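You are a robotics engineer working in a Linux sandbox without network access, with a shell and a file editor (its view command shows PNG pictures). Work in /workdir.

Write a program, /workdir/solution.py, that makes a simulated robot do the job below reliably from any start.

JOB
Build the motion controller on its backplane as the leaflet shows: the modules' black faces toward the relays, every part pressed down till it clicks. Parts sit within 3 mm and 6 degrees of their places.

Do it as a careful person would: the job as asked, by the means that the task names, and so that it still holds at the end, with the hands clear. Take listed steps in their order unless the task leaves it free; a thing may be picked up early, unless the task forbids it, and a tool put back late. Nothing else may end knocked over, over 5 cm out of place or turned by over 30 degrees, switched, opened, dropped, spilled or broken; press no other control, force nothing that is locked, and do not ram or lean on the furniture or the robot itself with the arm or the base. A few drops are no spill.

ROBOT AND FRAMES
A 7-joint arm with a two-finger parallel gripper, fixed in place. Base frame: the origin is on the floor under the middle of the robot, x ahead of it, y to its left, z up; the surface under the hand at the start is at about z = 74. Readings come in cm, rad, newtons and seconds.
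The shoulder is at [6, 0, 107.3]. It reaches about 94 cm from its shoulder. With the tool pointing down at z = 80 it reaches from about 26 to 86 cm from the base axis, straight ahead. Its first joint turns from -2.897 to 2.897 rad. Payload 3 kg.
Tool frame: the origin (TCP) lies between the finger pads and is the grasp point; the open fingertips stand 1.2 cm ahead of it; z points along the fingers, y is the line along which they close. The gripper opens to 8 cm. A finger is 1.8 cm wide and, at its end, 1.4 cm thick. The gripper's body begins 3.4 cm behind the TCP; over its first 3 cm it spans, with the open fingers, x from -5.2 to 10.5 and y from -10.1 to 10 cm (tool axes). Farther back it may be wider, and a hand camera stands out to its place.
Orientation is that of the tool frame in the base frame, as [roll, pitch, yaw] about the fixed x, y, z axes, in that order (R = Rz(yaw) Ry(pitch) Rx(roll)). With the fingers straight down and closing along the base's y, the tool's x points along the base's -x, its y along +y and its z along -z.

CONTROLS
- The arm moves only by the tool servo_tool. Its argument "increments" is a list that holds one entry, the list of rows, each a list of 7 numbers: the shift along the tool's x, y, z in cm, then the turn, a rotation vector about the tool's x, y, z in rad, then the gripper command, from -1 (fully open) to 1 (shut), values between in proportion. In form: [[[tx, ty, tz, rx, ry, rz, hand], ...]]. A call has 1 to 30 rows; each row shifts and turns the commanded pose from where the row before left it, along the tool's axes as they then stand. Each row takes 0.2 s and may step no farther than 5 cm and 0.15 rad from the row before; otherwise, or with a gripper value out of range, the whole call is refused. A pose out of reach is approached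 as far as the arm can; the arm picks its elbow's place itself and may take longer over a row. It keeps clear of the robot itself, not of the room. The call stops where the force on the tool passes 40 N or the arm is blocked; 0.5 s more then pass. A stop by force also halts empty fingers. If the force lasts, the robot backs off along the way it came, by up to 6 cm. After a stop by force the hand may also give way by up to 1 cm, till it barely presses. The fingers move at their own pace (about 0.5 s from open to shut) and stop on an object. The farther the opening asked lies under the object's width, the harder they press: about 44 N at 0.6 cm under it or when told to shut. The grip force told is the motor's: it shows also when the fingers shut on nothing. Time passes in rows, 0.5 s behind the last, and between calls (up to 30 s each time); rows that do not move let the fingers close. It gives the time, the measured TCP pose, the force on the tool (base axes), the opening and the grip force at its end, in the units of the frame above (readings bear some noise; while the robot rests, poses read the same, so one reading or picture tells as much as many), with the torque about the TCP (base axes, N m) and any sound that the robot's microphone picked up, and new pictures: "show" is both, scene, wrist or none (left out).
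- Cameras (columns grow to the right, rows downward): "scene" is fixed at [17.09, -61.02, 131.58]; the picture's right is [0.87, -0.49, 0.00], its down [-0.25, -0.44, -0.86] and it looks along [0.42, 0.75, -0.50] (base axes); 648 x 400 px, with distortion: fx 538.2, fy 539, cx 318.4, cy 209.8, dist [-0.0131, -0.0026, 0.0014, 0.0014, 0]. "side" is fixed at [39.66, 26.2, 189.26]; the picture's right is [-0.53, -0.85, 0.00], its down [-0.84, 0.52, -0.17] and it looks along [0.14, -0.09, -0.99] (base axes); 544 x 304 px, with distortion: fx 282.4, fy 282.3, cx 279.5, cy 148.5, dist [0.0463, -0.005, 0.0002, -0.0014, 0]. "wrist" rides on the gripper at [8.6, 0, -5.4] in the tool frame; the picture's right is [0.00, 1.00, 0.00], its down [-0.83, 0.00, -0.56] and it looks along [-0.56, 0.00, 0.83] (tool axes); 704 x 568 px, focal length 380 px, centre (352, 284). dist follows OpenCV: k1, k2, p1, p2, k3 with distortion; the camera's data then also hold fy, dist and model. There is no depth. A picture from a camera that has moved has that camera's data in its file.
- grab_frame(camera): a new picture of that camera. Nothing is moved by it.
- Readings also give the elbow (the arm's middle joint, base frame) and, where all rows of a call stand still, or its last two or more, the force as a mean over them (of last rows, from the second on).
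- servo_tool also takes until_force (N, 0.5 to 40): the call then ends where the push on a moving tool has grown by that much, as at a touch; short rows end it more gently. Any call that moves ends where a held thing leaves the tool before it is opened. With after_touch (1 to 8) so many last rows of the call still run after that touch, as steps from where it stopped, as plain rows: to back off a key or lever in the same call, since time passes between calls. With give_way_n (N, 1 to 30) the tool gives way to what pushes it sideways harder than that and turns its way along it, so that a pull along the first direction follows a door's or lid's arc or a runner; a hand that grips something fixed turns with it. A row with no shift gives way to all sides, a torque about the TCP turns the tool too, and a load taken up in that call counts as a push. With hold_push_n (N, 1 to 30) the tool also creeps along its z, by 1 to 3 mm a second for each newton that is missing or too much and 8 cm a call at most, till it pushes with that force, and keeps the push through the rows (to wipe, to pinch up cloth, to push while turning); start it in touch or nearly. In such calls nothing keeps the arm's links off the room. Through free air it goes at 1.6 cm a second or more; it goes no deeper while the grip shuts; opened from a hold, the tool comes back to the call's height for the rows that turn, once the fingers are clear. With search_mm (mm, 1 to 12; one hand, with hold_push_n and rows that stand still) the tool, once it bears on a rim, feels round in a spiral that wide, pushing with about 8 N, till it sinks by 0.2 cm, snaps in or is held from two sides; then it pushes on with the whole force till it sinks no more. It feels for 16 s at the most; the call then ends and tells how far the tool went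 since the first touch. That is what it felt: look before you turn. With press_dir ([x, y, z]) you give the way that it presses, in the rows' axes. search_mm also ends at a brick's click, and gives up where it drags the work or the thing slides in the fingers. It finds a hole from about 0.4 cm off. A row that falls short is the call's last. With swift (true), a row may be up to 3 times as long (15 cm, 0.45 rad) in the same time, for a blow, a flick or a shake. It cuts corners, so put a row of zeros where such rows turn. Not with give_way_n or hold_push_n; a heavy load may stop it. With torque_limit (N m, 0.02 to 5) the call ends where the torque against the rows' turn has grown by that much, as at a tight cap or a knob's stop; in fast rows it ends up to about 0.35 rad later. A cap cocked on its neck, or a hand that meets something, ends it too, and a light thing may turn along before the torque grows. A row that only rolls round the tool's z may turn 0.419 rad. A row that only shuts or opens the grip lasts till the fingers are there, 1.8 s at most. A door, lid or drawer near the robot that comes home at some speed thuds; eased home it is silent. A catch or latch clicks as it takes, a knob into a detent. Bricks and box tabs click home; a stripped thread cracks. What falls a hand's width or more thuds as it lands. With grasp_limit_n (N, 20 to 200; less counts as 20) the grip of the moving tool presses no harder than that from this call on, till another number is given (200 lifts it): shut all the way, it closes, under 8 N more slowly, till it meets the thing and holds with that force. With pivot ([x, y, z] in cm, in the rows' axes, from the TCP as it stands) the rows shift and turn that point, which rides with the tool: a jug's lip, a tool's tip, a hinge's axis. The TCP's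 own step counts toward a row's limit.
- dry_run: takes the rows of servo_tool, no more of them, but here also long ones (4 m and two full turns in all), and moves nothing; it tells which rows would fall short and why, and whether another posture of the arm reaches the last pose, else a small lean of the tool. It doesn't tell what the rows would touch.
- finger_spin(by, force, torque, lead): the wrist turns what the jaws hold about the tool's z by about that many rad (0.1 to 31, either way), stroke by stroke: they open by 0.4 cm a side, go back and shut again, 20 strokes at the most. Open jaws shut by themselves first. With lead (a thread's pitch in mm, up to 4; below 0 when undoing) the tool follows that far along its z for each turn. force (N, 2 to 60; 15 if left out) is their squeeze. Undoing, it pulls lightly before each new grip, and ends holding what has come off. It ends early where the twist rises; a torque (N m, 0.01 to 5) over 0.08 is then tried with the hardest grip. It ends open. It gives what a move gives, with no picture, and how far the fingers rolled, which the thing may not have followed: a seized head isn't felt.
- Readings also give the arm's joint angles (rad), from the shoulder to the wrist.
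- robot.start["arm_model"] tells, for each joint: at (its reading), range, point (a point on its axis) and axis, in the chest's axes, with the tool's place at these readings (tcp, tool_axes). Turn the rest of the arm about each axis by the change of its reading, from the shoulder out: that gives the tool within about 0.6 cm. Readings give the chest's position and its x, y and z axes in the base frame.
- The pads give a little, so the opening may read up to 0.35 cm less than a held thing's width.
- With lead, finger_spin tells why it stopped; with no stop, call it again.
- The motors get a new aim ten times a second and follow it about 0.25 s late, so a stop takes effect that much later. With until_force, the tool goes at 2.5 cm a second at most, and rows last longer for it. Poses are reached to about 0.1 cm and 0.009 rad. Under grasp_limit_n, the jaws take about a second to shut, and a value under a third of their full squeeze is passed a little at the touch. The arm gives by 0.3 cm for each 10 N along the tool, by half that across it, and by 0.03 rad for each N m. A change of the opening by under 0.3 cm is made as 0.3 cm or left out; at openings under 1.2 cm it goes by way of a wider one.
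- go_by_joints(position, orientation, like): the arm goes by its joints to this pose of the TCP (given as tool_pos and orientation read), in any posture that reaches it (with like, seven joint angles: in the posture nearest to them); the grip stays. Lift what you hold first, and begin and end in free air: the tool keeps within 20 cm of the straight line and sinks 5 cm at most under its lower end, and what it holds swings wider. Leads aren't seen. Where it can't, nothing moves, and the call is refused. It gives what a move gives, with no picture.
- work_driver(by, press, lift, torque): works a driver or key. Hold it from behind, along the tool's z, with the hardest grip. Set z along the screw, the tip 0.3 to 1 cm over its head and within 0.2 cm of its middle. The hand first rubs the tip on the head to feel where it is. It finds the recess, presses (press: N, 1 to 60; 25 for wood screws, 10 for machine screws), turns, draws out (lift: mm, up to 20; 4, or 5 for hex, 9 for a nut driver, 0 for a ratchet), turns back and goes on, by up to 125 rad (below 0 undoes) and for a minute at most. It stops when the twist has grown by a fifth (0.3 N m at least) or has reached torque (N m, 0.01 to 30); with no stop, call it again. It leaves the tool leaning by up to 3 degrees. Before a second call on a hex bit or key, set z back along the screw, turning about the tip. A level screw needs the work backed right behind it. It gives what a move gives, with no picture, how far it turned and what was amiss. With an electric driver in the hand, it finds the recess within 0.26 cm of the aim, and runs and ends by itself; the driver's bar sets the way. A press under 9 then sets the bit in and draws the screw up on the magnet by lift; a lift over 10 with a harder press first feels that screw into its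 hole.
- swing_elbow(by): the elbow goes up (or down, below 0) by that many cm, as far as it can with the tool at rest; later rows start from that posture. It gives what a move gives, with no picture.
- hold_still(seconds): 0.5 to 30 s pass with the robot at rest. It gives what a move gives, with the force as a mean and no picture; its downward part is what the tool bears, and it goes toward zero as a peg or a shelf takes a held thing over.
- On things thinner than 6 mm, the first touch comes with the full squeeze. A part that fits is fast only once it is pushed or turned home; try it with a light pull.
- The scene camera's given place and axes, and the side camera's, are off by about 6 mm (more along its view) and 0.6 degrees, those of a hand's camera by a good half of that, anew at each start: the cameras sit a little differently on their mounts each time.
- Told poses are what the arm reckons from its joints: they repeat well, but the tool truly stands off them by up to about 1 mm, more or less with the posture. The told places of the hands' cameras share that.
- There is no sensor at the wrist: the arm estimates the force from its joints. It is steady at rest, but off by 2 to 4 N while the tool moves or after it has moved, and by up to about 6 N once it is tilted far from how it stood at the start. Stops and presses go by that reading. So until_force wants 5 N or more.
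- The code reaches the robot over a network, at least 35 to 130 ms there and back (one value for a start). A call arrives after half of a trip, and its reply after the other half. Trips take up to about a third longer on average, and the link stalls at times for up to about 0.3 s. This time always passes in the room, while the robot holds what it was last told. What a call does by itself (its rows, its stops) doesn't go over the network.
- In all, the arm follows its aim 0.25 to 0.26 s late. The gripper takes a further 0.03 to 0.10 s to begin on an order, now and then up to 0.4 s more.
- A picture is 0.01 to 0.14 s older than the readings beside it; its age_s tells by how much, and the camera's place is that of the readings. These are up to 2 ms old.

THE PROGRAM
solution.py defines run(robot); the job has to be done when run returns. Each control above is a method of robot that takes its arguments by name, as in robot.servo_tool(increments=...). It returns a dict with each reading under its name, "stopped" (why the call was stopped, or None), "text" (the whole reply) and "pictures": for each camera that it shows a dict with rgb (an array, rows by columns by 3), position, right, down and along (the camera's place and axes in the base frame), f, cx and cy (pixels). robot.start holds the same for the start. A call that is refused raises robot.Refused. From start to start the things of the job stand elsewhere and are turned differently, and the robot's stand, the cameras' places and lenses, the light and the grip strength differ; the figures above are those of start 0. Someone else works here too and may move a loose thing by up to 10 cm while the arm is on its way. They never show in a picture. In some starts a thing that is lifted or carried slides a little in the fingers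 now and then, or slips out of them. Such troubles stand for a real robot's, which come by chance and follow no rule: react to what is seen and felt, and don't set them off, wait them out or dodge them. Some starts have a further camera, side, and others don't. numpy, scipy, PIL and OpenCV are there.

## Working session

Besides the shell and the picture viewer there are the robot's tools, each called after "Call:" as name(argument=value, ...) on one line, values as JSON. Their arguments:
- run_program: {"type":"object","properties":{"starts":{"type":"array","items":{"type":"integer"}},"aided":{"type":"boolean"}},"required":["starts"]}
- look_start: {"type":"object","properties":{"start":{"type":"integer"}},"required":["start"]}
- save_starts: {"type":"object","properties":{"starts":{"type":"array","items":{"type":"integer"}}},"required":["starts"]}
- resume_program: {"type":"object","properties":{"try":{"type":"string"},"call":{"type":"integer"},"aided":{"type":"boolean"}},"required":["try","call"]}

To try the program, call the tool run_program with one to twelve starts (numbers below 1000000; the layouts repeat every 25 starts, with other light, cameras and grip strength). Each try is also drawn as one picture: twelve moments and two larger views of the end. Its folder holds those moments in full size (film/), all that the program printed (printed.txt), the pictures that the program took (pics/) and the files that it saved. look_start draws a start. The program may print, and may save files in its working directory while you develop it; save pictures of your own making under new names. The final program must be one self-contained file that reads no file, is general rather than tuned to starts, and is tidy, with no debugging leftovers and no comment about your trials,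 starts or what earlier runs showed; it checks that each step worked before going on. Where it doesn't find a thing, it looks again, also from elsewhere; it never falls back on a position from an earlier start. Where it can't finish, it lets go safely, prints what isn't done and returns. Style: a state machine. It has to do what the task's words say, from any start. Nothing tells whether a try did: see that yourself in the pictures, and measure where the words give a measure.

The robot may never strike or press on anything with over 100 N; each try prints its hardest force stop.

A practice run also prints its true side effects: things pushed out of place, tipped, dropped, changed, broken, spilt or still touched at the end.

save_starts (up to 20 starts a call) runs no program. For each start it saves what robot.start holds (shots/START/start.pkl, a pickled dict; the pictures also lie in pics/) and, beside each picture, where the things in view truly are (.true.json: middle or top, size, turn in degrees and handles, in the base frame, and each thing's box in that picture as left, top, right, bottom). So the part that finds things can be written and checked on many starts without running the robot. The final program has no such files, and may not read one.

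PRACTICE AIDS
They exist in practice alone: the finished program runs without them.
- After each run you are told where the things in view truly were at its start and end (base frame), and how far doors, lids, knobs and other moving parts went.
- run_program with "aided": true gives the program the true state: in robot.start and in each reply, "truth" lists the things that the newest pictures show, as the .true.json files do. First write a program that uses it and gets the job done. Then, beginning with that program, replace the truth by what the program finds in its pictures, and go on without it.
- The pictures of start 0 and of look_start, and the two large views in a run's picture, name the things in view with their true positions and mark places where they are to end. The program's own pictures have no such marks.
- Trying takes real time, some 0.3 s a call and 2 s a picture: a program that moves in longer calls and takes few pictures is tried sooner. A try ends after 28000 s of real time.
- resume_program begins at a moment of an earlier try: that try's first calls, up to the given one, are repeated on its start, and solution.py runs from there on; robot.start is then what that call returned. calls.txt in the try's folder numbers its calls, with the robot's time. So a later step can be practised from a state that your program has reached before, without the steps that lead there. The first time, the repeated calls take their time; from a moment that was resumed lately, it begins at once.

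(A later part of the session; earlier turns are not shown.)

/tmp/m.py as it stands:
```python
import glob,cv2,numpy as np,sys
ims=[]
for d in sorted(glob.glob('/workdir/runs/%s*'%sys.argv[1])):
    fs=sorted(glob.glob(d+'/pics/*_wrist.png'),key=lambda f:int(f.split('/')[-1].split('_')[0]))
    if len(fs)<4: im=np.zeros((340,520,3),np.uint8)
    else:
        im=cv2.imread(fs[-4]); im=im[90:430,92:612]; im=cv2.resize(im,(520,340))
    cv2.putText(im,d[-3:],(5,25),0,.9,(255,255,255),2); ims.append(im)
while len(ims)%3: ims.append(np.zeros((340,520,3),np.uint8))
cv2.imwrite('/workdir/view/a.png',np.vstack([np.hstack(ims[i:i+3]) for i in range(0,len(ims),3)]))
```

Call:
run_program(starts=[200,201,202,203,204,205,432,433,434,435,436,456])

```text
start 200: the program ran to its end; ended at 1645 s after 802 calls; force stops 0; side effects: none; picture: runs/046_start200/film.png
truly, at the start (base frame, cm): supply module middle [75.8, 12.0, 75.9], turned -67.0 degrees; processor module middle [74.7, 27.9, 76.2], turned 178.0 degrees; input module middle [56.0, 63.3, 75.2], turned 141.0 degrees; output module middle [58.7, -12.4, 75.2], turned -130.0 degrees; safety module middle [77.3, -10.7, 75.2], turned -124.0 degrees; axis module middle [49.0, -5.8, 75.5], turned -107.0 degrees; terminal block middle [61.1, 51.3, 74.7], turned -95.0 degrees; memory block middle [82.5, 43.3, 74.7], turned -25.0 degrees; terminal block middle [58.1, 35.9, 74.7], turned -172.0 degrees; terminal block middle [72.5, -23.9, 74.7], turned -102.0 degrees; terminal block middle [47.8, -16.3, 74.7], turned 62.0 degrees; terminal block middle [46.2, 6.9, 74.7], turned -173.0 degrees; plug-in relay middle [46.7, 34.9, 75.1], turned 42.0 degrees; plug-in relay middle [38.7, 18.9,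 75.1], turned -19.0 degrees; plug-in relay middle [66.1, 36.9, 75.1], turned 50.0 degrees; fuse carrier middle [44.8, 28.1, 74.7], turned 139.0 degrees
truly, at the end (base frame, cm): supply module middle [63.7, 26.8, 78.2], turned -90.0 degrees; processor module middle [63.7, 21.7, 78.2], turned -90.0 degrees; input module middle [63.7, 17.3, 78.2], turned -90.0 degrees; output module middle [63.7, 13.9, 78.2], turned -90.0 degrees; safety module middle [63.7, 10.5, 78.2], turned -90.0 degrees; axis module middle [63.7, 6.8, 78.2], turned -90.0 degrees; terminal block middle [63.7, 26.8, 82.0], turned -90.0 degrees; memory block middle [63.7, 21.7, 82.0], turned -91.0 degrees; terminal block middle [63.7, 17.3, 82.0], turned 90.0 degrees; terminal block middle [63.7, 13.9, 82.0], turned -90.0 degrees; terminal block middle [63.7, 10.5, 82.0], turned -90.0 degrees; terminal block middle [63.7, 6.8, 82.0], turned 90.0 degrees; plug-in relay middle [55.7, 27.0, 76.9], turned -90.0 degrees; plug-in relay middle [55.7, 22.4, 77.0], turned 90.0 degrees; plug-in relay middle [55.7, 17.8, 77.0], turned -90.0 degrees; fuse carrier middle [55.7, 11.8, 76.4], turned -90.0 degrees
All parts are in their seats.

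start 201: the program ran to its end; ended at 1736 s after 867 calls; force stops 0; side effects: none; picture: runs/046_start201/film.png
truly, at the start (base frame, cm): supply module middle [36.5, -7.1, 75.9], turned 27.0 degrees; processor module middle [66.6, -3.1, 76.2], turned -154.0 degrees; input module middle [73.7, 12.1, 75.2], turned -92.0 degrees; output module middle [56.0, -45.2, 75.2], turned -174.0 degrees; safety module middle [71.6, -21.6, 75.2], turned 101.0 degrees; axis module middle [72.6, -58.5, 75.5], turned 46.0 degrees; terminal block middle [50.6, 21.8, 74.7], turned 66.0 degrees; memory block middle [58.1, 9.6, 74.7], turned -30.0 degrees; terminal block middle [58.3, 16.3, 74.7], turned -15.0 degrees; terminal block middle [30.9, -29.4, 74.7], turned 163.0 degrees; terminal block middle [41.5, -24.2, 74.7], turned -67.0 degrees; terminal block middle [55.1, -55.0, 74.7], turned -45.0 degrees; plug-in relay middle [44.7, 13.8, 75.1], turned -13.0 degrees; plug-in relay middle [49.0, -3.4, 75.1], turned -92.0 degrees; plug-in relay middle [57.8, -1.7, 75.1], turned 35.0 degrees; fuse carrier middle [65.6, -47.8, 74.7], turned -53.0 degrees
truly, at the end (base frame, cm): supply module middle [58.7, -13.2, 78.2], turned -90.0 degrees; processor module middle [58.7, -18.3, 78.2], turned -90.0 degrees; input module middle [58.7, -22.7, 78.2], turned -90.0 degrees; output module middle [58.7, -26.1, 78.2], turned -90.0 degrees; safety module middle [58.7, -29.5, 78.2], turned -90.0 degrees; axis module middle [58.7, -33.2, 78.2], turned -90.0 degrees; terminal block middle [58.7, -13.2, 82.0], turned -89.0 degrees; memory block middle [58.7, -18.3, 82.0], turned -90.0 degrees; terminal block middle [58.7, -22.7, 82.0], turned -90.0 degrees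; terminal block middle [58.7, -26.1, 82.0], turned -91.0 degrees; terminal block middle [58.7, -29.5, 82.0], turned -90.0 degrees; terminal block middle [58.7, -33.2, 82.0], turned -90.0 degrees; plug-in relay middle [50.7, -17.6, 77.0], turned 90.0 degrees; plug-in relay middle [50.7, -22.2, 77.0], turned -90.0 degrees; plug-in relay middle [50.7, -13.0, 77.0], turned -90.0 degrees; fuse carrier middle [50.7, -32.8, 76.3], turned -90.0 degrees
All parts are in their seats.

start 202: the program ran to its end; ended at 1887 s after 912 calls; force stops 0; side effects: none; picture: runs/046_start202/film.png
truly, at the start (base frame, cm): supply module middle [70.4, 0.8, 75.9], turned 165.0 degrees; processor module middle [49.9, 42.4, 76.2], turned 81.0 degrees; input module middle [56.2, 52.4, 75.2], turned 41.0 degrees; output module middle [62.8, -14.1, 75.2], turned -13.0 degrees; safety module middle [34.3, 8.6, 75.2], turned 153.0 degrees; axis module middle [35.3, -4.6, 75.5], turned -151.0 degrees; terminal block middle [72.0, 18.9, 74.7], turned -167.0 degrees; memory block middle [63.8, 51.6, 74.7], turned -39.0 degrees; terminal block middle [43.1, 13.8, 74.7], turned -158.0 degrees; terminal block middle [44.3, 22.7, 74.7], turned 151.0 degrees; terminal block middle [58.2, -5.9, 74.7], turned 36.0 degrees; terminal block middle [37.0, -19.3, 74.7], turned 126.0 degrees; plug-in relay middle [31.5, 24.5, 75.1], turned 162.0 degrees; plug-in relay middle [67.0, 29.5, 75.1], turned -97.0 degrees; plug-in relay middle [59.0, 31.9, 75.1], turned -164.0 degrees; fuse carrier middle [43.7, -3.7, 74.7], turned 161.0 degrees
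truly, at the end (base frame, cm): supply module middle [58.7, 21.8, 78.2], turned -90.0 degrees; processor module middle [58.7, 16.7, 78.2], turned -90.0 degrees; input module middle [58.7, 12.3, 78.2], turned -90.0 degrees; output module middle [58.7, 8.9, 78.2], turned -90.0 degrees; safety module middle [58.7, 5.5, 78.2], turned -90.0 degrees; axis module middle [58.7, 1.8, 78.2], turned -90.0 degrees; terminal block middle [58.7, 21.8, 82.0], turned -90.0 degrees; memory block middle [58.7, 16.7, 82.0], turned -90.0 degrees; terminal block middle [58.7, 12.3, 82.0], turned -90.0 degrees; terminal block middle [58.7, 8.9, 82.0], turned -90.0 degrees; terminal block middle [58.7, 5.5, 82.0], turned -91.0 degrees; terminal block middle [58.7, 1.8, 82.0], turned 90.0 degrees; plug-in relay middle [50.7, 22.0, 77.0], turned -90.0 degrees; plug-in relay middle [50.7, 12.8, 77.0], turned -90.0 degrees; plug-in relay middle [50.7, 17.4, 77.0], turned 90.0 degrees; fuse carrier middle [50.7, 6.8, 76.3], turned 90.0 degrees
All parts are in their seats.

start 203: the program ran to its end; ended at 1783 s after 876 calls; force stops 0; side effects: none; picture: runs/046_start203/film.png
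truly, at the start (base frame, cm): supply module middle [67.8, 41.0, 75.9], turned -80.0 degrees; processor module middle [49.0, 47.0, 76.2], turned 90.0 degrees; input module middle [28.3, 31.4, 75.2], turned 28.0 degrees; output module middle [68.7, -15.6, 75.2], turned -172.0 degrees; safety module middle [34.6, 8.0, 75.2], turned 175.0 degrees; axis module middle [48.9, -13.1, 75.5], turned 174.0 degrees; terminal block middle [38.8, 18.2, 74.7], turned -5.0 degrees; memory block middle [66.3, 22.0, 74.7], turned -86.0 degrees; terminal block middle [42.5, 51.6, 74.7], turned 171.0 degrees; terminal block middle [74.3, -2.8, 74.7], turned -17.0 degrees; terminal block middle [64.1, 2.6, 74.7], turned -100.0 degrees; terminal block middle [61.2, -6.2, 74.7], turned -53.0 degrees; plug-in relay middle [37.7, 39.0, 75.1], turned -41.0 degrees; plug-in relay middle [40.5, 65.5, 75.1], turned -126.0 degrees; plug-in relay middle [59.4, 53.8, 75.1], turned 23.0 degrees; fuse carrier middle [81.5, 3.2, 74.7], turned -171.0 degrees
truly, at the end (base frame, cm): supply module middle [58.7, 31.8, 78.2], turned -90.0 degrees; processor module middle [58.7, 26.7, 78.2], turned -90.0 degrees; input module middle [58.7, 22.3, 78.2], turned -90.0 degrees; output module middle [58.7, 18.9, 78.2], turned -90.0 degrees; safety module middle [58.7, 15.5, 78.2], turned -90.0 degrees; axis module middle [58.7, 11.8, 78.2], turned -90.0 degrees; terminal block middle [58.7, 31.8, 82.0], turned 90.0 degrees; memory block middle [58.7, 26.7, 82.0], turned -90.0 degrees; terminal block middle [58.7, 22.3, 82.0], turned -90.0 degrees; terminal block middle [58.7, 18.9, 82.0], turned 90.0 degrees; terminal block middle [58.7, 15.5, 82.0], turned -90.0 degrees; terminal block middle [58.7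, 11.8, 82.0], turned 90.0 degrees; plug-in relay middle [50.7, 32.0, 77.0], turned -91.0 degrees; plug-in relay middle [50.7, 22.8, 77.0], turned -90.0 degrees; plug-in relay middle [50.7, 27.4, 77.0], turned -90.0 degrees; fuse carrier middle [50.7, 16.8, 76.3], turned -90.0 degrees
All parts are in their seats.

start 204: the program ran to its end; ended at 1724 s after 859 calls; force stops 0; side effects: none; picture: runs/046_start204/film.png
truly, at the start (base frame, cm): supply module middle [38.1, 72.6, 75.9], turned 173.0 degrees; processor module middle [61.3, 60.0, 76.2], turned -141.0 degrees; input module middle [72.7, 58.3, 75.2], turned -2.0 degrees; output module middle [69.6, 19.9, 75.2], turned 78.0 degrees; safety module middle [65.5, 3.3, 75.2], turned 17.0 degrees; axis module middle [55.6, -3.2, 75.5], turned 26.0 degrees; terminal block middle [43.3, 34.1, 74.7], turned -96.0 degrees; memory block middle [38.8, 61.8, 74.7], turned 24.0 degrees; terminal block middle [50.3, 68.3, 74.7], turned 103.0 degrees; terminal block middle [54.6, 6.1, 74.7], turned -100.0 degrees; terminal block middle [47.1, 8.0, 74.7], turned 111.0 degrees; terminal block middle [40.8, 24.0, 74.7], turned -137.0 degrees; plug-in relay middle [38.1, 40.2, 75.1], turned -171.0 degrees; plug-in relay middle [70.2, 40.8, 75.1], turned 65.0 degrees; plug-in relay middle [38.9, 52.8, 75.1], turned -61.0 degrees; fuse carrier middle [63.6, 12.4, 74.7], turned 159.0 degrees
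truly, at the end (base frame, cm): supply module middle [58.7, 41.8, 78.2], turned -90.0 degrees; processor module middle [58.7, 36.7, 78.2], turned -90.0 degrees; input module middle [58.7, 32.3, 78.2], turned -90.0 degrees; output module middle [58.7, 28.9, 78.2], turned -90.0 degrees; safety module middle [58.7, 25.5, 78.2], turned -90.0 degrees; axis module middle [58.7, 21.8, 78.2], turned -90.0 degrees; terminal block middle [58.7, 41.8, 82.0], turned 90.0 degrees; memory block middle [58.7, 36.7, 82.0], turned -90.0 degrees; terminal block middle [58.7, 32.3, 82.0], turned -90.0 degrees; terminal block middle [58.7, 28.9, 82.0], turned 90.0 degrees; terminal block middle [58.7, 25.5, 82.0], turned 90.0 degrees; terminal block middle [58.7, 21.8, 82.0], turned 90.0 degrees; plug-in relay middle [50.7, 32.8, 77.0], turned -90.0 degrees; plug-in relay middle [50.7, 42.0, 77.0], turned -90.0 degrees; plug-in relay middle [50.7, 37.4, 77.0], turned -90.0 degrees; fuse carrier middle [50.7, 26.8, 76.3], turned -90.0 degrees
All parts are in their seats.

start 205: the program ran to its end; ended at 1639 s after 810 calls; force stops 0; side effects: none; picture: runs/046_start205/film.png
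truly, at the start (base frame, cm): supply module middle [66.6, 35.6, 75.9], turned -162.0 degrees; processor module middle [27.2, 11.8, 76.2], turned -37.0 degrees; input module middle [42.9, 16.2, 75.2], turned 50.0 degrees; output module middle [44.2, -30.1, 75.2], turned -110.0 degrees; safety module middle [70.8, -23.6, 75.2], turned 18.0 degrees; axis module middle [59.2, -38.0, 75.5], turned 47.0 degrees; terminal block middle [48.4, 32.8, 74.7], turned -177.0 degrees; memory block middle [68.5, -5.4, 74.7], turned -3.0 degrees; terminal block middle [50.4, 15.3, 74.7], turned 170.0 degrees; terminal block middle [58.0, -47.4, 74.7], turned 8.0 degrees; terminal block middle [75.5, -36.4, 74.7], turned 177.0 degrees; terminal block middle [46.0, -10.1, 74.8], turned 164.0 degrees; plug-in relay middle [35.8, -13.9, 75.1], turned 12.0 degrees; plug-in relay middle [66.6, 16.8, 75.1], turned -108.0 degrees; plug-in relay middle [58.2, 21.5, 75.1], turned 52.0 degrees; fuse carrier middle [42.7, -2.2, 74.7], turned 166.0 degrees
truly, at the end (base frame, cm): supply module middle [58.7, 1.8, 78.2], turned -90.0 degrees; processor module middle [58.7, -3.3, 78.2], turned -90.0 degrees; input module middle [58.7, -7.7, 78.2], turned -90.0 degrees; output module middle [58.7, -11.1, 78.2], turned -90.0 degrees; safety module middle [58.7, -14.5, 78.2], turned -90.0 degrees; axis module middle [58.7, -18.2, 78.2], turned -90.0 degrees; terminal block middle [58.7, 1.8, 82.0], turned -90.0 degrees; memory block middle [58.7, -3.3, 82.0], turned 90.0 degrees; terminal block middle [58.7, -7.7, 82.0], turned -90.0 degrees; terminal block middle [58.7, -11.1, 82.0], turned -90.0 degrees; terminal block middle [58.7, -14.5, 82.0], turned 91.0 degrees; terminal block middle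 [58.7, -18.2, 82.0], turned 89.0 degrees; plug-in relay middle [50.7, -2.6, 77.0], turned -90.0 degrees; plug-in relay middle [50.7, -7.2, 77.0], turned -89.0 degrees; plug-in relay middle [50.7, 2.0, 77.0], turned -90.0 degrees; fuse carrier middle [50.7, -13.2, 76.4], turned -90.0 degrees
All parts are in their seats.

start 432: the program ran to its end; ended at 1702 s after 852 calls; force stops 0; side effects: none; picture: runs/046_start432/film.png
truly, at the start (base frame, cm): supply module middle [43.9, -4.5, 75.9], turned 18.0 degrees; processor module middle [78.6, 6.0, 76.2], turned 136.0 degrees; input module middle [79.5, 17.9, 75.2], turned -127.0 degrees; output module middle [44.6, -39.6, 75.2], turned -82.0 degrees; safety module middle [55.8, -41.8, 75.2], turned 115.0 degrees; axis module middle [65.0, -45.0, 75.5], turned -80.0 degrees; terminal block middle [49.2, 7.4, 74.7], turned -36.0 degrees; memory block middle [41.7, -20.3, 74.7], turned -10.0 degrees; terminal block middle [75.3, -6.4, 74.7], turned -11.0 degrees; terminal block middle [74.8, -44.8, 74.7], turned 172.0 degrees; terminal block middle [71.0, -29.1, 74.7], turned 79.0 degrees; terminal block middle [74.5, -19.5, 74.7], turned 28.0 degrees; plug-in relay middle [42.3, 13.7, 75.1], turned -145.0 degrees; plug-in relay middle [55.0, 3.4, 75.1], turned -64.0 degrees; plug-in relay middle [66.9, 8.0, 75.1], turned -59.0 degrees; fuse carrier middle [72.9, -36.7, 74.7], turned -153.0 degrees
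truly, at the end (base frame, cm): supply module middle [63.7, -13.2, 78.2], turned -90.0 degrees; processor module middle [63.7, -18.3, 78.2], turned -90.0 degrees; input module middle [63.7, -22.7, 78.2], turned -90.0 degrees; output module middle [63.7, -26.1, 78.2], turned -90.0 degrees; safety module middle [63.7, -29.5, 78.2], turned -90.0 degrees; axis module middle [63.7, -33.2, 78.2], turned -90.0 degrees; terminal block middle [63.7, -13.2, 82.0], turned -90.0 degrees; memory block middle [63.7, -18.3, 82.0], turned -90.0 degrees; terminal block middle [63.7, -22.7, 82.0], turned -90.0 degrees; terminal block middle [63.7, -26.1, 82.0], turned -91.0 degrees; terminal block middle [63.7, -29.5, 82.0], turned -90.0 degrees; terminal block middle [63.7, -33.2, 82.0], turned -90.0 degrees; plug-in relay middle [55.7, -22.2, 77.0], turned 90.0 degrees; plug-in relay middle [55.7, -17.6, 77.0], turned -89.0 degrees; plug-in relay middle [55.7, -13.0, 77.0], turned -90.0 degrees; fuse carrier middle [55.7, -28.2, 76.3], turned -90.0 degrees
All parts are in their seats.

start 433: the program ran to its end; ended at 1635 s after 826 calls; force stops 0; side effects: none; picture: runs/046_start433/film.png
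truly, at the start (base frame, cm): supply module middle [34.9, -19.1, 75.9], turned 170.0 degrees; processor module middle [68.7, -18.6, 76.2], turned 76.0 degrees; input module middle [70.7, 12.7, 75.2], turned 143.0 degrees; output module middle [62.5, -43.7, 75.2], turned 83.0 degrees; safety module middle [55.9, -57.8, 75.2], turned -102.0 degrees; axis module middle [46.9, -44.3, 75.5], turned -6.0 degrees; terminal block middle [69.9, -8.6, 74.7], turned 104.0 degrees; memory block middle [53.4, 0.4, 74.7], turned 104.0 degrees; terminal block middle [48.4, 14.6, 74.7], turned -67.0 degrees; terminal block middle [44.3, -51.2, 74.7], turned 121.0 degrees; terminal block middle [70.8, -26.4, 74.7], turned 160.0 degrees; terminal block middle [71.8, -35.9, 74.7], turned -128.0 degrees; plug-in relay middle [57.4, 10.3, 75.1], turned -146.0 degrees; plug-in relay middle [32.5, 11.6, 75.1], turned -116.0 degrees; plug-in relay middle [73.2, -2.8, 75.1], turned 71.0 degrees; fuse carrier middle [67.9, -60.2, 74.7], turned -19.0 degrees
truly, at the end (base frame, cm): supply module middle [58.7, -13.2, 78.2], turned -90.0 degrees; processor module middle [58.7, -18.3, 78.2], turned -90.0 degrees; input module middle [58.7, -22.7, 78.2], turned -90.0 degrees; output module middle [58.7, -26.1, 78.2], turned -90.0 degrees; safety module middle [58.7, -29.5, 78.2], turned -90.0 degrees; axis module middle [58.7, -33.2, 78.2], turned -90.0 degrees; terminal block middle [58.7, -13.2, 82.0], turned -90.0 degrees; memory block middle [58.7, -18.3, 82.0], turned -90.0 degrees; terminal block middle [58.7, -22.7, 82.0], turned -90.0 degrees; terminal block middle [58.7, -26.1, 82.0], turned -90.0 degrees; terminal block middle [58.7, -29.5, 82.0], turned -90.0 degrees; terminal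 block middle [58.7, -33.2, 82.0], turned -90.0 degrees; plug-in relay middle [50.7, -17.6, 77.0], turned -90.0 degrees; plug-in relay middle [50.7, -22.2, 77.0], turned -89.0 degrees; plug-in relay middle [50.7, -13.0, 77.0], turned -90.0 degrees; fuse carrier middle [50.7, -28.2, 76.3], turned -90.0 degrees
All parts are in their seats.

start 434: the program ran to its end; ended at 1739 s after 842 calls; force stops 0; side effects: none; picture: runs/046_start434/film.png
truly, at the start (base frame, cm): supply module middle [69.8, -33.3, 75.9], turned 165.0 degrees; processor module middle [68.4, -15.0, 76.2], turned 119.0 degrees; input module middle [51.8, 16.6, 75.2], turned -170.0 degrees; output module middle [33.9, -44.5, 75.2], turned 173.0 degrees; safety module middle [43.2, -14.4, 75.2], turned 78.0 degrees; axis module middle [53.0, -57.9, 75.5], turned -129.0 degrees; terminal block middle [67.9, 27.3, 74.7], turned 178.0 degrees; memory block middle [35.5, 12.0, 74.7], turned -95.0 degrees; terminal block middle [37.7, 0.3, 74.7], turned -39.0 degrees; terminal block middle [73.9, -40.8, 74.7], turned -25.0 degrees; terminal block middle [41.4, -39.4, 74.7], turned -52.0 degrees; terminal block middle [69.1, -55.0, 74.7], turned 153.0 degrees; plug-in relay middle [59.6, 4.4, 75.1], turned 77.0 degrees; plug-in relay middle [33.5, -15.5, 75.1], turned 180.0 degrees; plug-in relay middle [65.1, 14.0, 75.1], turned -126.0 degrees; fuse carrier middle [57.0, -40.4, 74.7], turned 48.0 degrees
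truly, at the end (base frame, cm): supply module middle [58.7, -8.2, 78.2], turned -90.0 degrees; processor module middle [58.7, -13.3, 78.2], turned -90.0 degrees; input module middle [58.7, -17.7, 78.2], turned -90.0 degrees; output module middle [58.7, -21.1, 78.2], turned -90.0 degrees; safety module middle [58.7, -24.5, 78.2], turned -90.0 degrees; axis module middle [58.7, -28.2, 78.2], turned -90.0 degrees; terminal block middle [58.7, -8.2, 82.0], turned 89.0 degrees; memory block middle [58.7, -13.3, 82.0], turned -91.0 degrees; terminal block middle [58.7, -17.7, 82.0], turned 90.0 degrees; terminal block middle [58.7, -21.1, 82.0], turned -90.0 degrees; terminal block middle [58.7, -24.5, 82.0], turned -90.0 degrees; terminal block middle [58.7, -28.2, 82.0], turned 91.0 degrees; plug-in relay middle [50.7, -8.0, 77.0], turned -90.0 degrees; plug-in relay middle [50.7, -17.2, 77.0], turned -90.0 degrees; plug-in relay middle [50.7, -12.6, 77.0], turned -90.0 degrees; fuse carrier middle [50.7, -23.2, 76.4], turned -90.0 degrees
All parts are in their seats.

start 435: the program ran to its end; ended at 1599 s after 803 calls; force stops 0; side effects: none; picture: runs/046_start435/film.png
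truly, at the start (base frame, cm): supply module middle [65.4, -12.2, 75.9], turned -76.0 degrees; processor module middle [59.3, 3.1, 76.2], turned 90.0 degrees; input module middle [68.9, -3.0, 75.2], turned -3.0 degrees; output module middle [36.7, -66.0, 75.2], turned 86.0 degrees; safety module middle [40.0, -32.4, 75.2], turned 60.0 degrees; axis module middle [62.6, -64.8, 75.5], turned -108.0 degrees; terminal block middle [42.9, -8.5, 74.7], turned -24.0 degrees; memory block middle [70.6, -26.7, 74.7], turned 98.0 degrees; terminal block middle [50.9, -9.9, 74.7], turned -166.0 degrees; terminal block middle [69.7, -31.5, 74.7], turned -102.0 degrees; terminal block middle [51.2, -60.1, 74.7], turned -116.0 degrees; terminal block middle [68.6, -46.8, 74.7], turned -166.0 degrees; plug-in relay middle [33.9, -10.2, 75.1], turned 19.0 degrees; plug-in relay middle [52.1, 9.7, 75.1], turned -49.0 degrees; plug-in relay middle [40.0, -19.9, 75.1], turned -159.0 degrees; fuse carrier middle [54.6, -71.2, 74.7], turned 156.0 degrees
truly, at the end (base frame, cm): supply module middle [58.7, -23.2, 78.2], turned -90.0 degrees; processor module middle [58.7, -28.3, 78.2], turned -90.0 degrees; input module middle [58.7, -32.7, 78.2], turned -90.0 degrees; output module middle [58.7, -36.1, 78.2], turned -90.0 degrees; safety module middle [58.7, -39.5, 78.2], turned -90.0 degrees; axis module middle [58.7, -43.2, 78.2], turned -90.0 degrees; terminal block middle [58.7, -23.2, 82.0], turned -90.0 degrees; memory block middle [58.7, -28.3, 82.0], turned 89.0 degrees; terminal block middle [58.7, -32.7, 82.0], turned -90.0 degrees; terminal block middle [58.7, -36.1, 82.0], turned 90.0 degrees; terminal block middle [58.7, -39.5, 82.0], turned -90.0 degrees; terminal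 block middle [58.7, -43.2, 82.0], turned -90.0 degrees; plug-in relay middle [50.7, -27.6, 77.0], turned -91.0 degrees; plug-in relay middle [50.7, -23.0, 77.0], turned 90.0 degrees; plug-in relay middle [50.7, -32.2, 77.0], turned -90.0 degrees; fuse carrier middle [50.7, -42.7, 76.4], turned -90.0 degrees
All parts are in their seats.

start 436: the program ran to its end; ended at 1757 s after 847 calls; force stops 0; side effects: none; picture: runs/046_start436/film.png
truly, at the start (base frame, cm): supply module middle [38.8, 20.0, 75.9], turned -133.0 degrees; processor module middle [77.4, 35.9, 76.2], turned -29.0 degrees; input module middle [55.9, 52.0, 75.2], turned -141.0 degrees; output module middle [45.4, -20.7, 75.2], turned 101.0 degrees; safety module middle [51.8, -10.8, 75.2], turned 108.0 degrees; axis module middle [57.5, -19.4, 75.5], turned -7.0 degrees; terminal block middle [67.0, -5.0, 74.7], turned -175.0 degrees; memory block middle [67.8, 29.0, 74.7], turned -157.0 degrees; terminal block middle [64.7, 57.7, 74.7], turned 45.0 degrees; terminal block middle [58.9, -8.2, 74.7], turned -152.0 degrees; terminal block middle [68.4, 12.8, 74.7], turned 172.0 degrees; terminal block middle [40.3, 7.6, 74.7], turned 37.0 degrees; plug-in relay middle [50.0, 41.7, 75.1], turned -174.0 degrees; plug-in relay middle [65.1, 37.1, 75.1], turned -79.0 degrees; plug-in relay middle [67.0, 21.8, 75.1], turned -118.0 degrees; fuse carrier middle [42.7, -11.4, 74.7], turned -124.0 degrees
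truly, at the end (base frame, cm): supply module middle [58.7, 21.8, 78.2], turned -90.0 degrees; processor module middle [58.7, 16.7, 78.2], turned -90.0 degrees; input module middle [58.7, 12.3, 78.2], turned -89.0 degrees; output module middle [58.7, 8.9, 78.2], turned -90.0 degrees; safety module middle [58.7, 5.5, 78.2], turned -90.0 degrees; axis module middle [58.7, 1.8, 78.2], turned -90.0 degrees; terminal block middle [58.7, 21.8, 82.0], turned 90.0 degrees; memory block middle [58.7, 16.7, 82.0], turned -90.0 degrees; terminal block middle [58.7, 12.3, 82.0], turned -89.0 degrees; terminal block middle [58.7, 8.9, 82.0], turned -90.0 degrees; terminal block middle [58.7, 5.5, 82.0], turned 90.0 degrees; terminal block middle [58.7, 1.8, 82.0], turned 90.0 degrees; plug-in relay middle [50.7, 17.4, 77.0], turned -90.0 degrees; plug-in relay middle [50.7, 12.8, 77.0], turned -90.0 degrees; plug-in relay middle [50.7, 22.0, 77.0], turned -90.0 degrees; fuse carrier middle [50.7, 6.8, 76.3], turned -90.0 degrees
All parts are in their seats.

start 456: the program ran to its end; ended at 1727 s after 830 calls; force stops 0; side effects: none; picture: runs/046_start456/film.png
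truly, at the start (base frame, cm): supply module middle [1.6, 64.8, 75.9], turned 110.0 degrees; processor module middle [31.9, 73.7, 76.2], turned 31.0 degrees; input module middle [-10.7, 52.9, 75.2], turned -43.0 degrees; output module middle [39.5, 46.1, 75.2], turned 168.0 degrees; safety module middle [67.0, 48.8, 75.2], turned 42.0 degrees; axis module middle [55.0, 38.5, 75.5], turned 79.0 degrees; terminal block middle [6.5, 44.2, 74.7], turned -126.0 degrees; memory block middle [-13.1, 60.2, 74.7], turned -97.0 degrees; terminal block middle [0.3, 47.6, 74.7], turned 151.0 degrees; terminal block middle [37.4, 32.0, 74.7], turned 113.0 degrees; terminal block middle [44.8, 39.6, 74.7], turned 89.0 degrees; terminal block middle [48.5, 75.6, 74.7], turned -134.0 degrees; plug-in relay middle [4.9, 55.2, 75.1], turned 147.0 degrees; plug-in relay middle [30.0, 40.4, 75.1], turned -116.0 degrees; plug-in relay middle [27.2, 47.8, 75.1], turned 125.0 degrees; fuse carrier middle [18.2, 42.0, 74.7], turned 178.0 degrees
truly, at the end (base frame, cm): supply module middle [18.2, 63.7, 78.2], turned -1.0 degrees; processor module middle [23.3, 63.7, 78.2], turned 0.0 degrees; input module middle [27.7, 63.7, 78.2], turned 0.0 degrees; output module middle [31.1, 63.7, 78.2], turned 0.0 degrees; safety module middle [34.5, 63.7, 78.2], turned 0.0 degrees; axis module middle [38.2, 63.7, 78.2], turned 0.0 degrees; terminal block middle [18.2, 63.7, 82.0], turned 0.0 degrees; memory block middle [23.3, 63.7, 82.0], turned 0.0 degrees; terminal block middle [27.7, 63.7, 82.0], turned 1.0 degrees; terminal block middle [31.1, 63.7, 82.0], turned 0.0 degrees; terminal block middle [34.5, 63.7, 82.0], turned 0.0 degrees; terminal block middle [38.2, 63.7, 82.0], turned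 0.0 degrees; plug-in relay middle [18.0, 55.7, 77.0], turned -1.0 degrees; plug-in relay middle [27.2, 55.7, 77.0], turned 0.0 degrees; plug-in relay middle [22.6, 55.7, 77.0], turned 0.0 degrees; fuse carrier middle [33.2, 55.7, 76.3], turned 0.0 degrees
All parts are in their seats.
```

```bash
cd /workdir && export OMP_NUM_THREADS=1 OPENBLAS_NUM_THREADS=1 && ./py /tmp/m.py 046 && ./py t_final.py '046*'; md5sum solution.py runs/046_start456/solution.py
```

```text
046_start200 share 0.98
046_start201 share 0.98
046_start202 share 0.98
046_start203 share 0.98
046_start204 share 0.98
046_start205 share 0.98
046_start432 share 0.99
046_start433 share 0.98
046_start434 share 0.98
046_start435 share 0.98
   fuse carrier       colour 0.78 edges 0.87 off 0.02 wrong 0.20 [-1.36 -5.13  0.03]
046_start436 share 0.97
046_start456 share 0.98
   relay              colour 0.59 edges 0.90 off 0.09 wrong 0.09 [ 0.24  1.32 -0.11]
62aa6076a63d72074a4a4a95f5ba715f  solution.py
62aa6076a63d72074a4a4a95f5ba715f  runs/046_start456/solution.py
```

View /workdir/view/a.png

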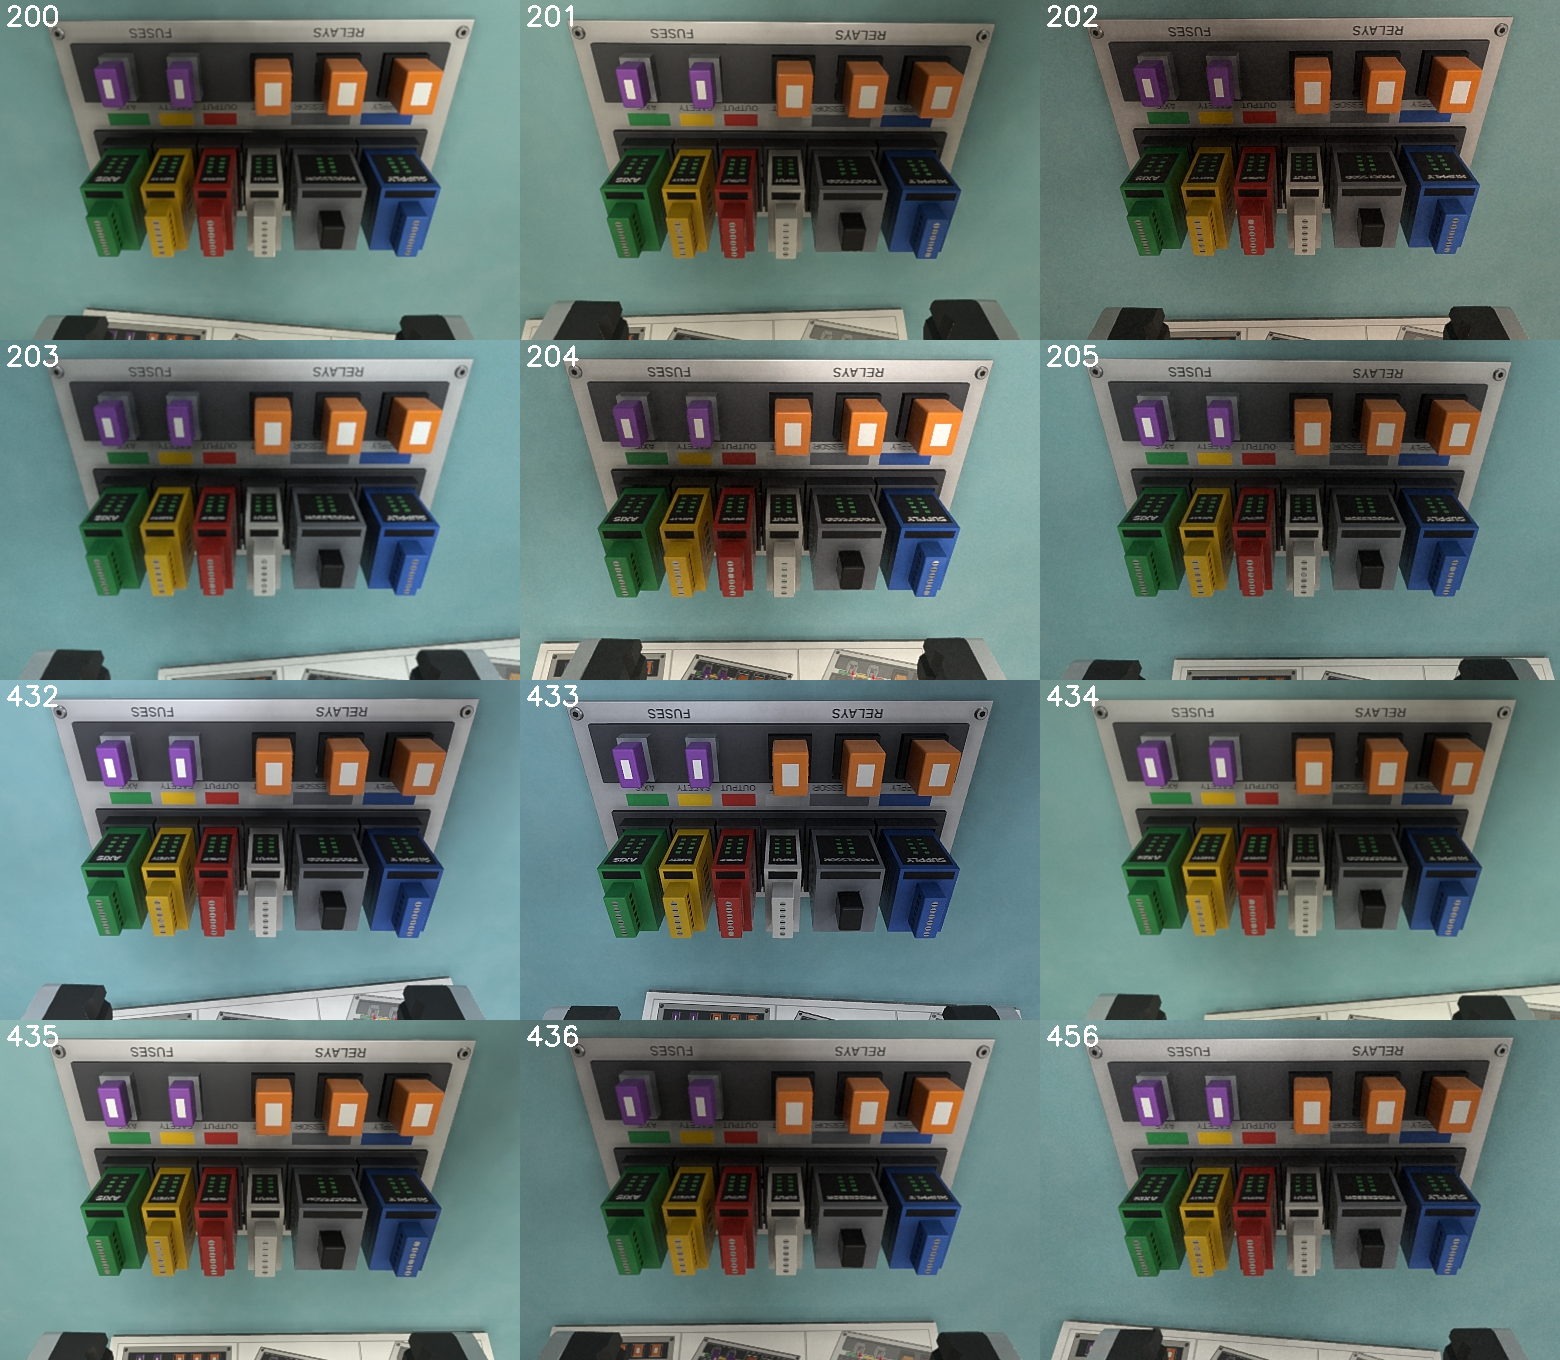

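```bash
cd /workdir && ls runs | sed 's/_start.*//' | uniq -c | tr '\n' ';'; echo; for d in runs/00[0-9]_* runs/01[0-9]_* runs/02[0-6]_* runs/03[6-9]_* runs/040*; do n=$(ls -d ${d%%_start*}_* | wc -l); [ $n -le 2 ] && echo "$d calls=$(wc -l < $d/calls.txt) lines=$(wc -l < $d/solution.py) $(head -c 130 $d/said.txt 2>/dev/null | tr '\n' ' ')"; done; head -3 runs/046_start200/calls.txt; grep -nE "open\(|pickle|truth|environ|TODO|debug|start [0-9]" solution.py; ./py /tmp/unused.py | tail -1
```

```text
      1 003;      1 004;      1 005;      1 006;      1 007;      2 008;      1 009;      6 010;      1 011;     10 012;      1 013;      1 014;      6 015;      6 016;     12 017;      1 018;      1 019;      1 020;     12 021;     12 022;      2 024;      1 025;      1 026;     12 027;      2 028;     12 029;      6 030;     12 031;      4 032;      6 033;      6 034;     12 035;      1 037;      1 039;      1 040;      1 041;      1 042;      5 043;     12 044;      1 045;     12 046;
runs/003_start0 calls=16 lines=69 
runs/004_start0 calls=56 lines=58 
runs/005_start0 calls=106 lines=68 
runs/006_start0 calls=124 lines=88 
runs/007_start0 calls=50 lines=1737 
runs/008_start5 calls=22 lines=1734 
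runs/008_start7 calls=55 lines=1734 
runs/009_start7 calls=575 lines=1788 
runs/011_start27 calls=20 lines=5 
runs/013_start27 calls=288 lines=11 
runs/014_start27 calls=293 lines=12 
runs/018_start109 calls=772 lines=2324 
runs/019_start109 calls=511 lines=4 
runs/020_start109 calls=510 lines=4 
runs/024_start126 calls=113 lines=2386 
runs/024_start128 calls=119 lines=2386 
runs/025_start128 calls=130 lines=9 
runs/026_start128 calls=133 lines=9 
runs/037_start181 calls=6 lines=2315 
runs/039_start181 calls=118 lines=2432 
runs/040_start181 calls=122 lines=2432 
1 1.1 s servo_tool
2 4.1 s servo_tool
3 4.1 s grab_frame
no docstring: ['State']
```

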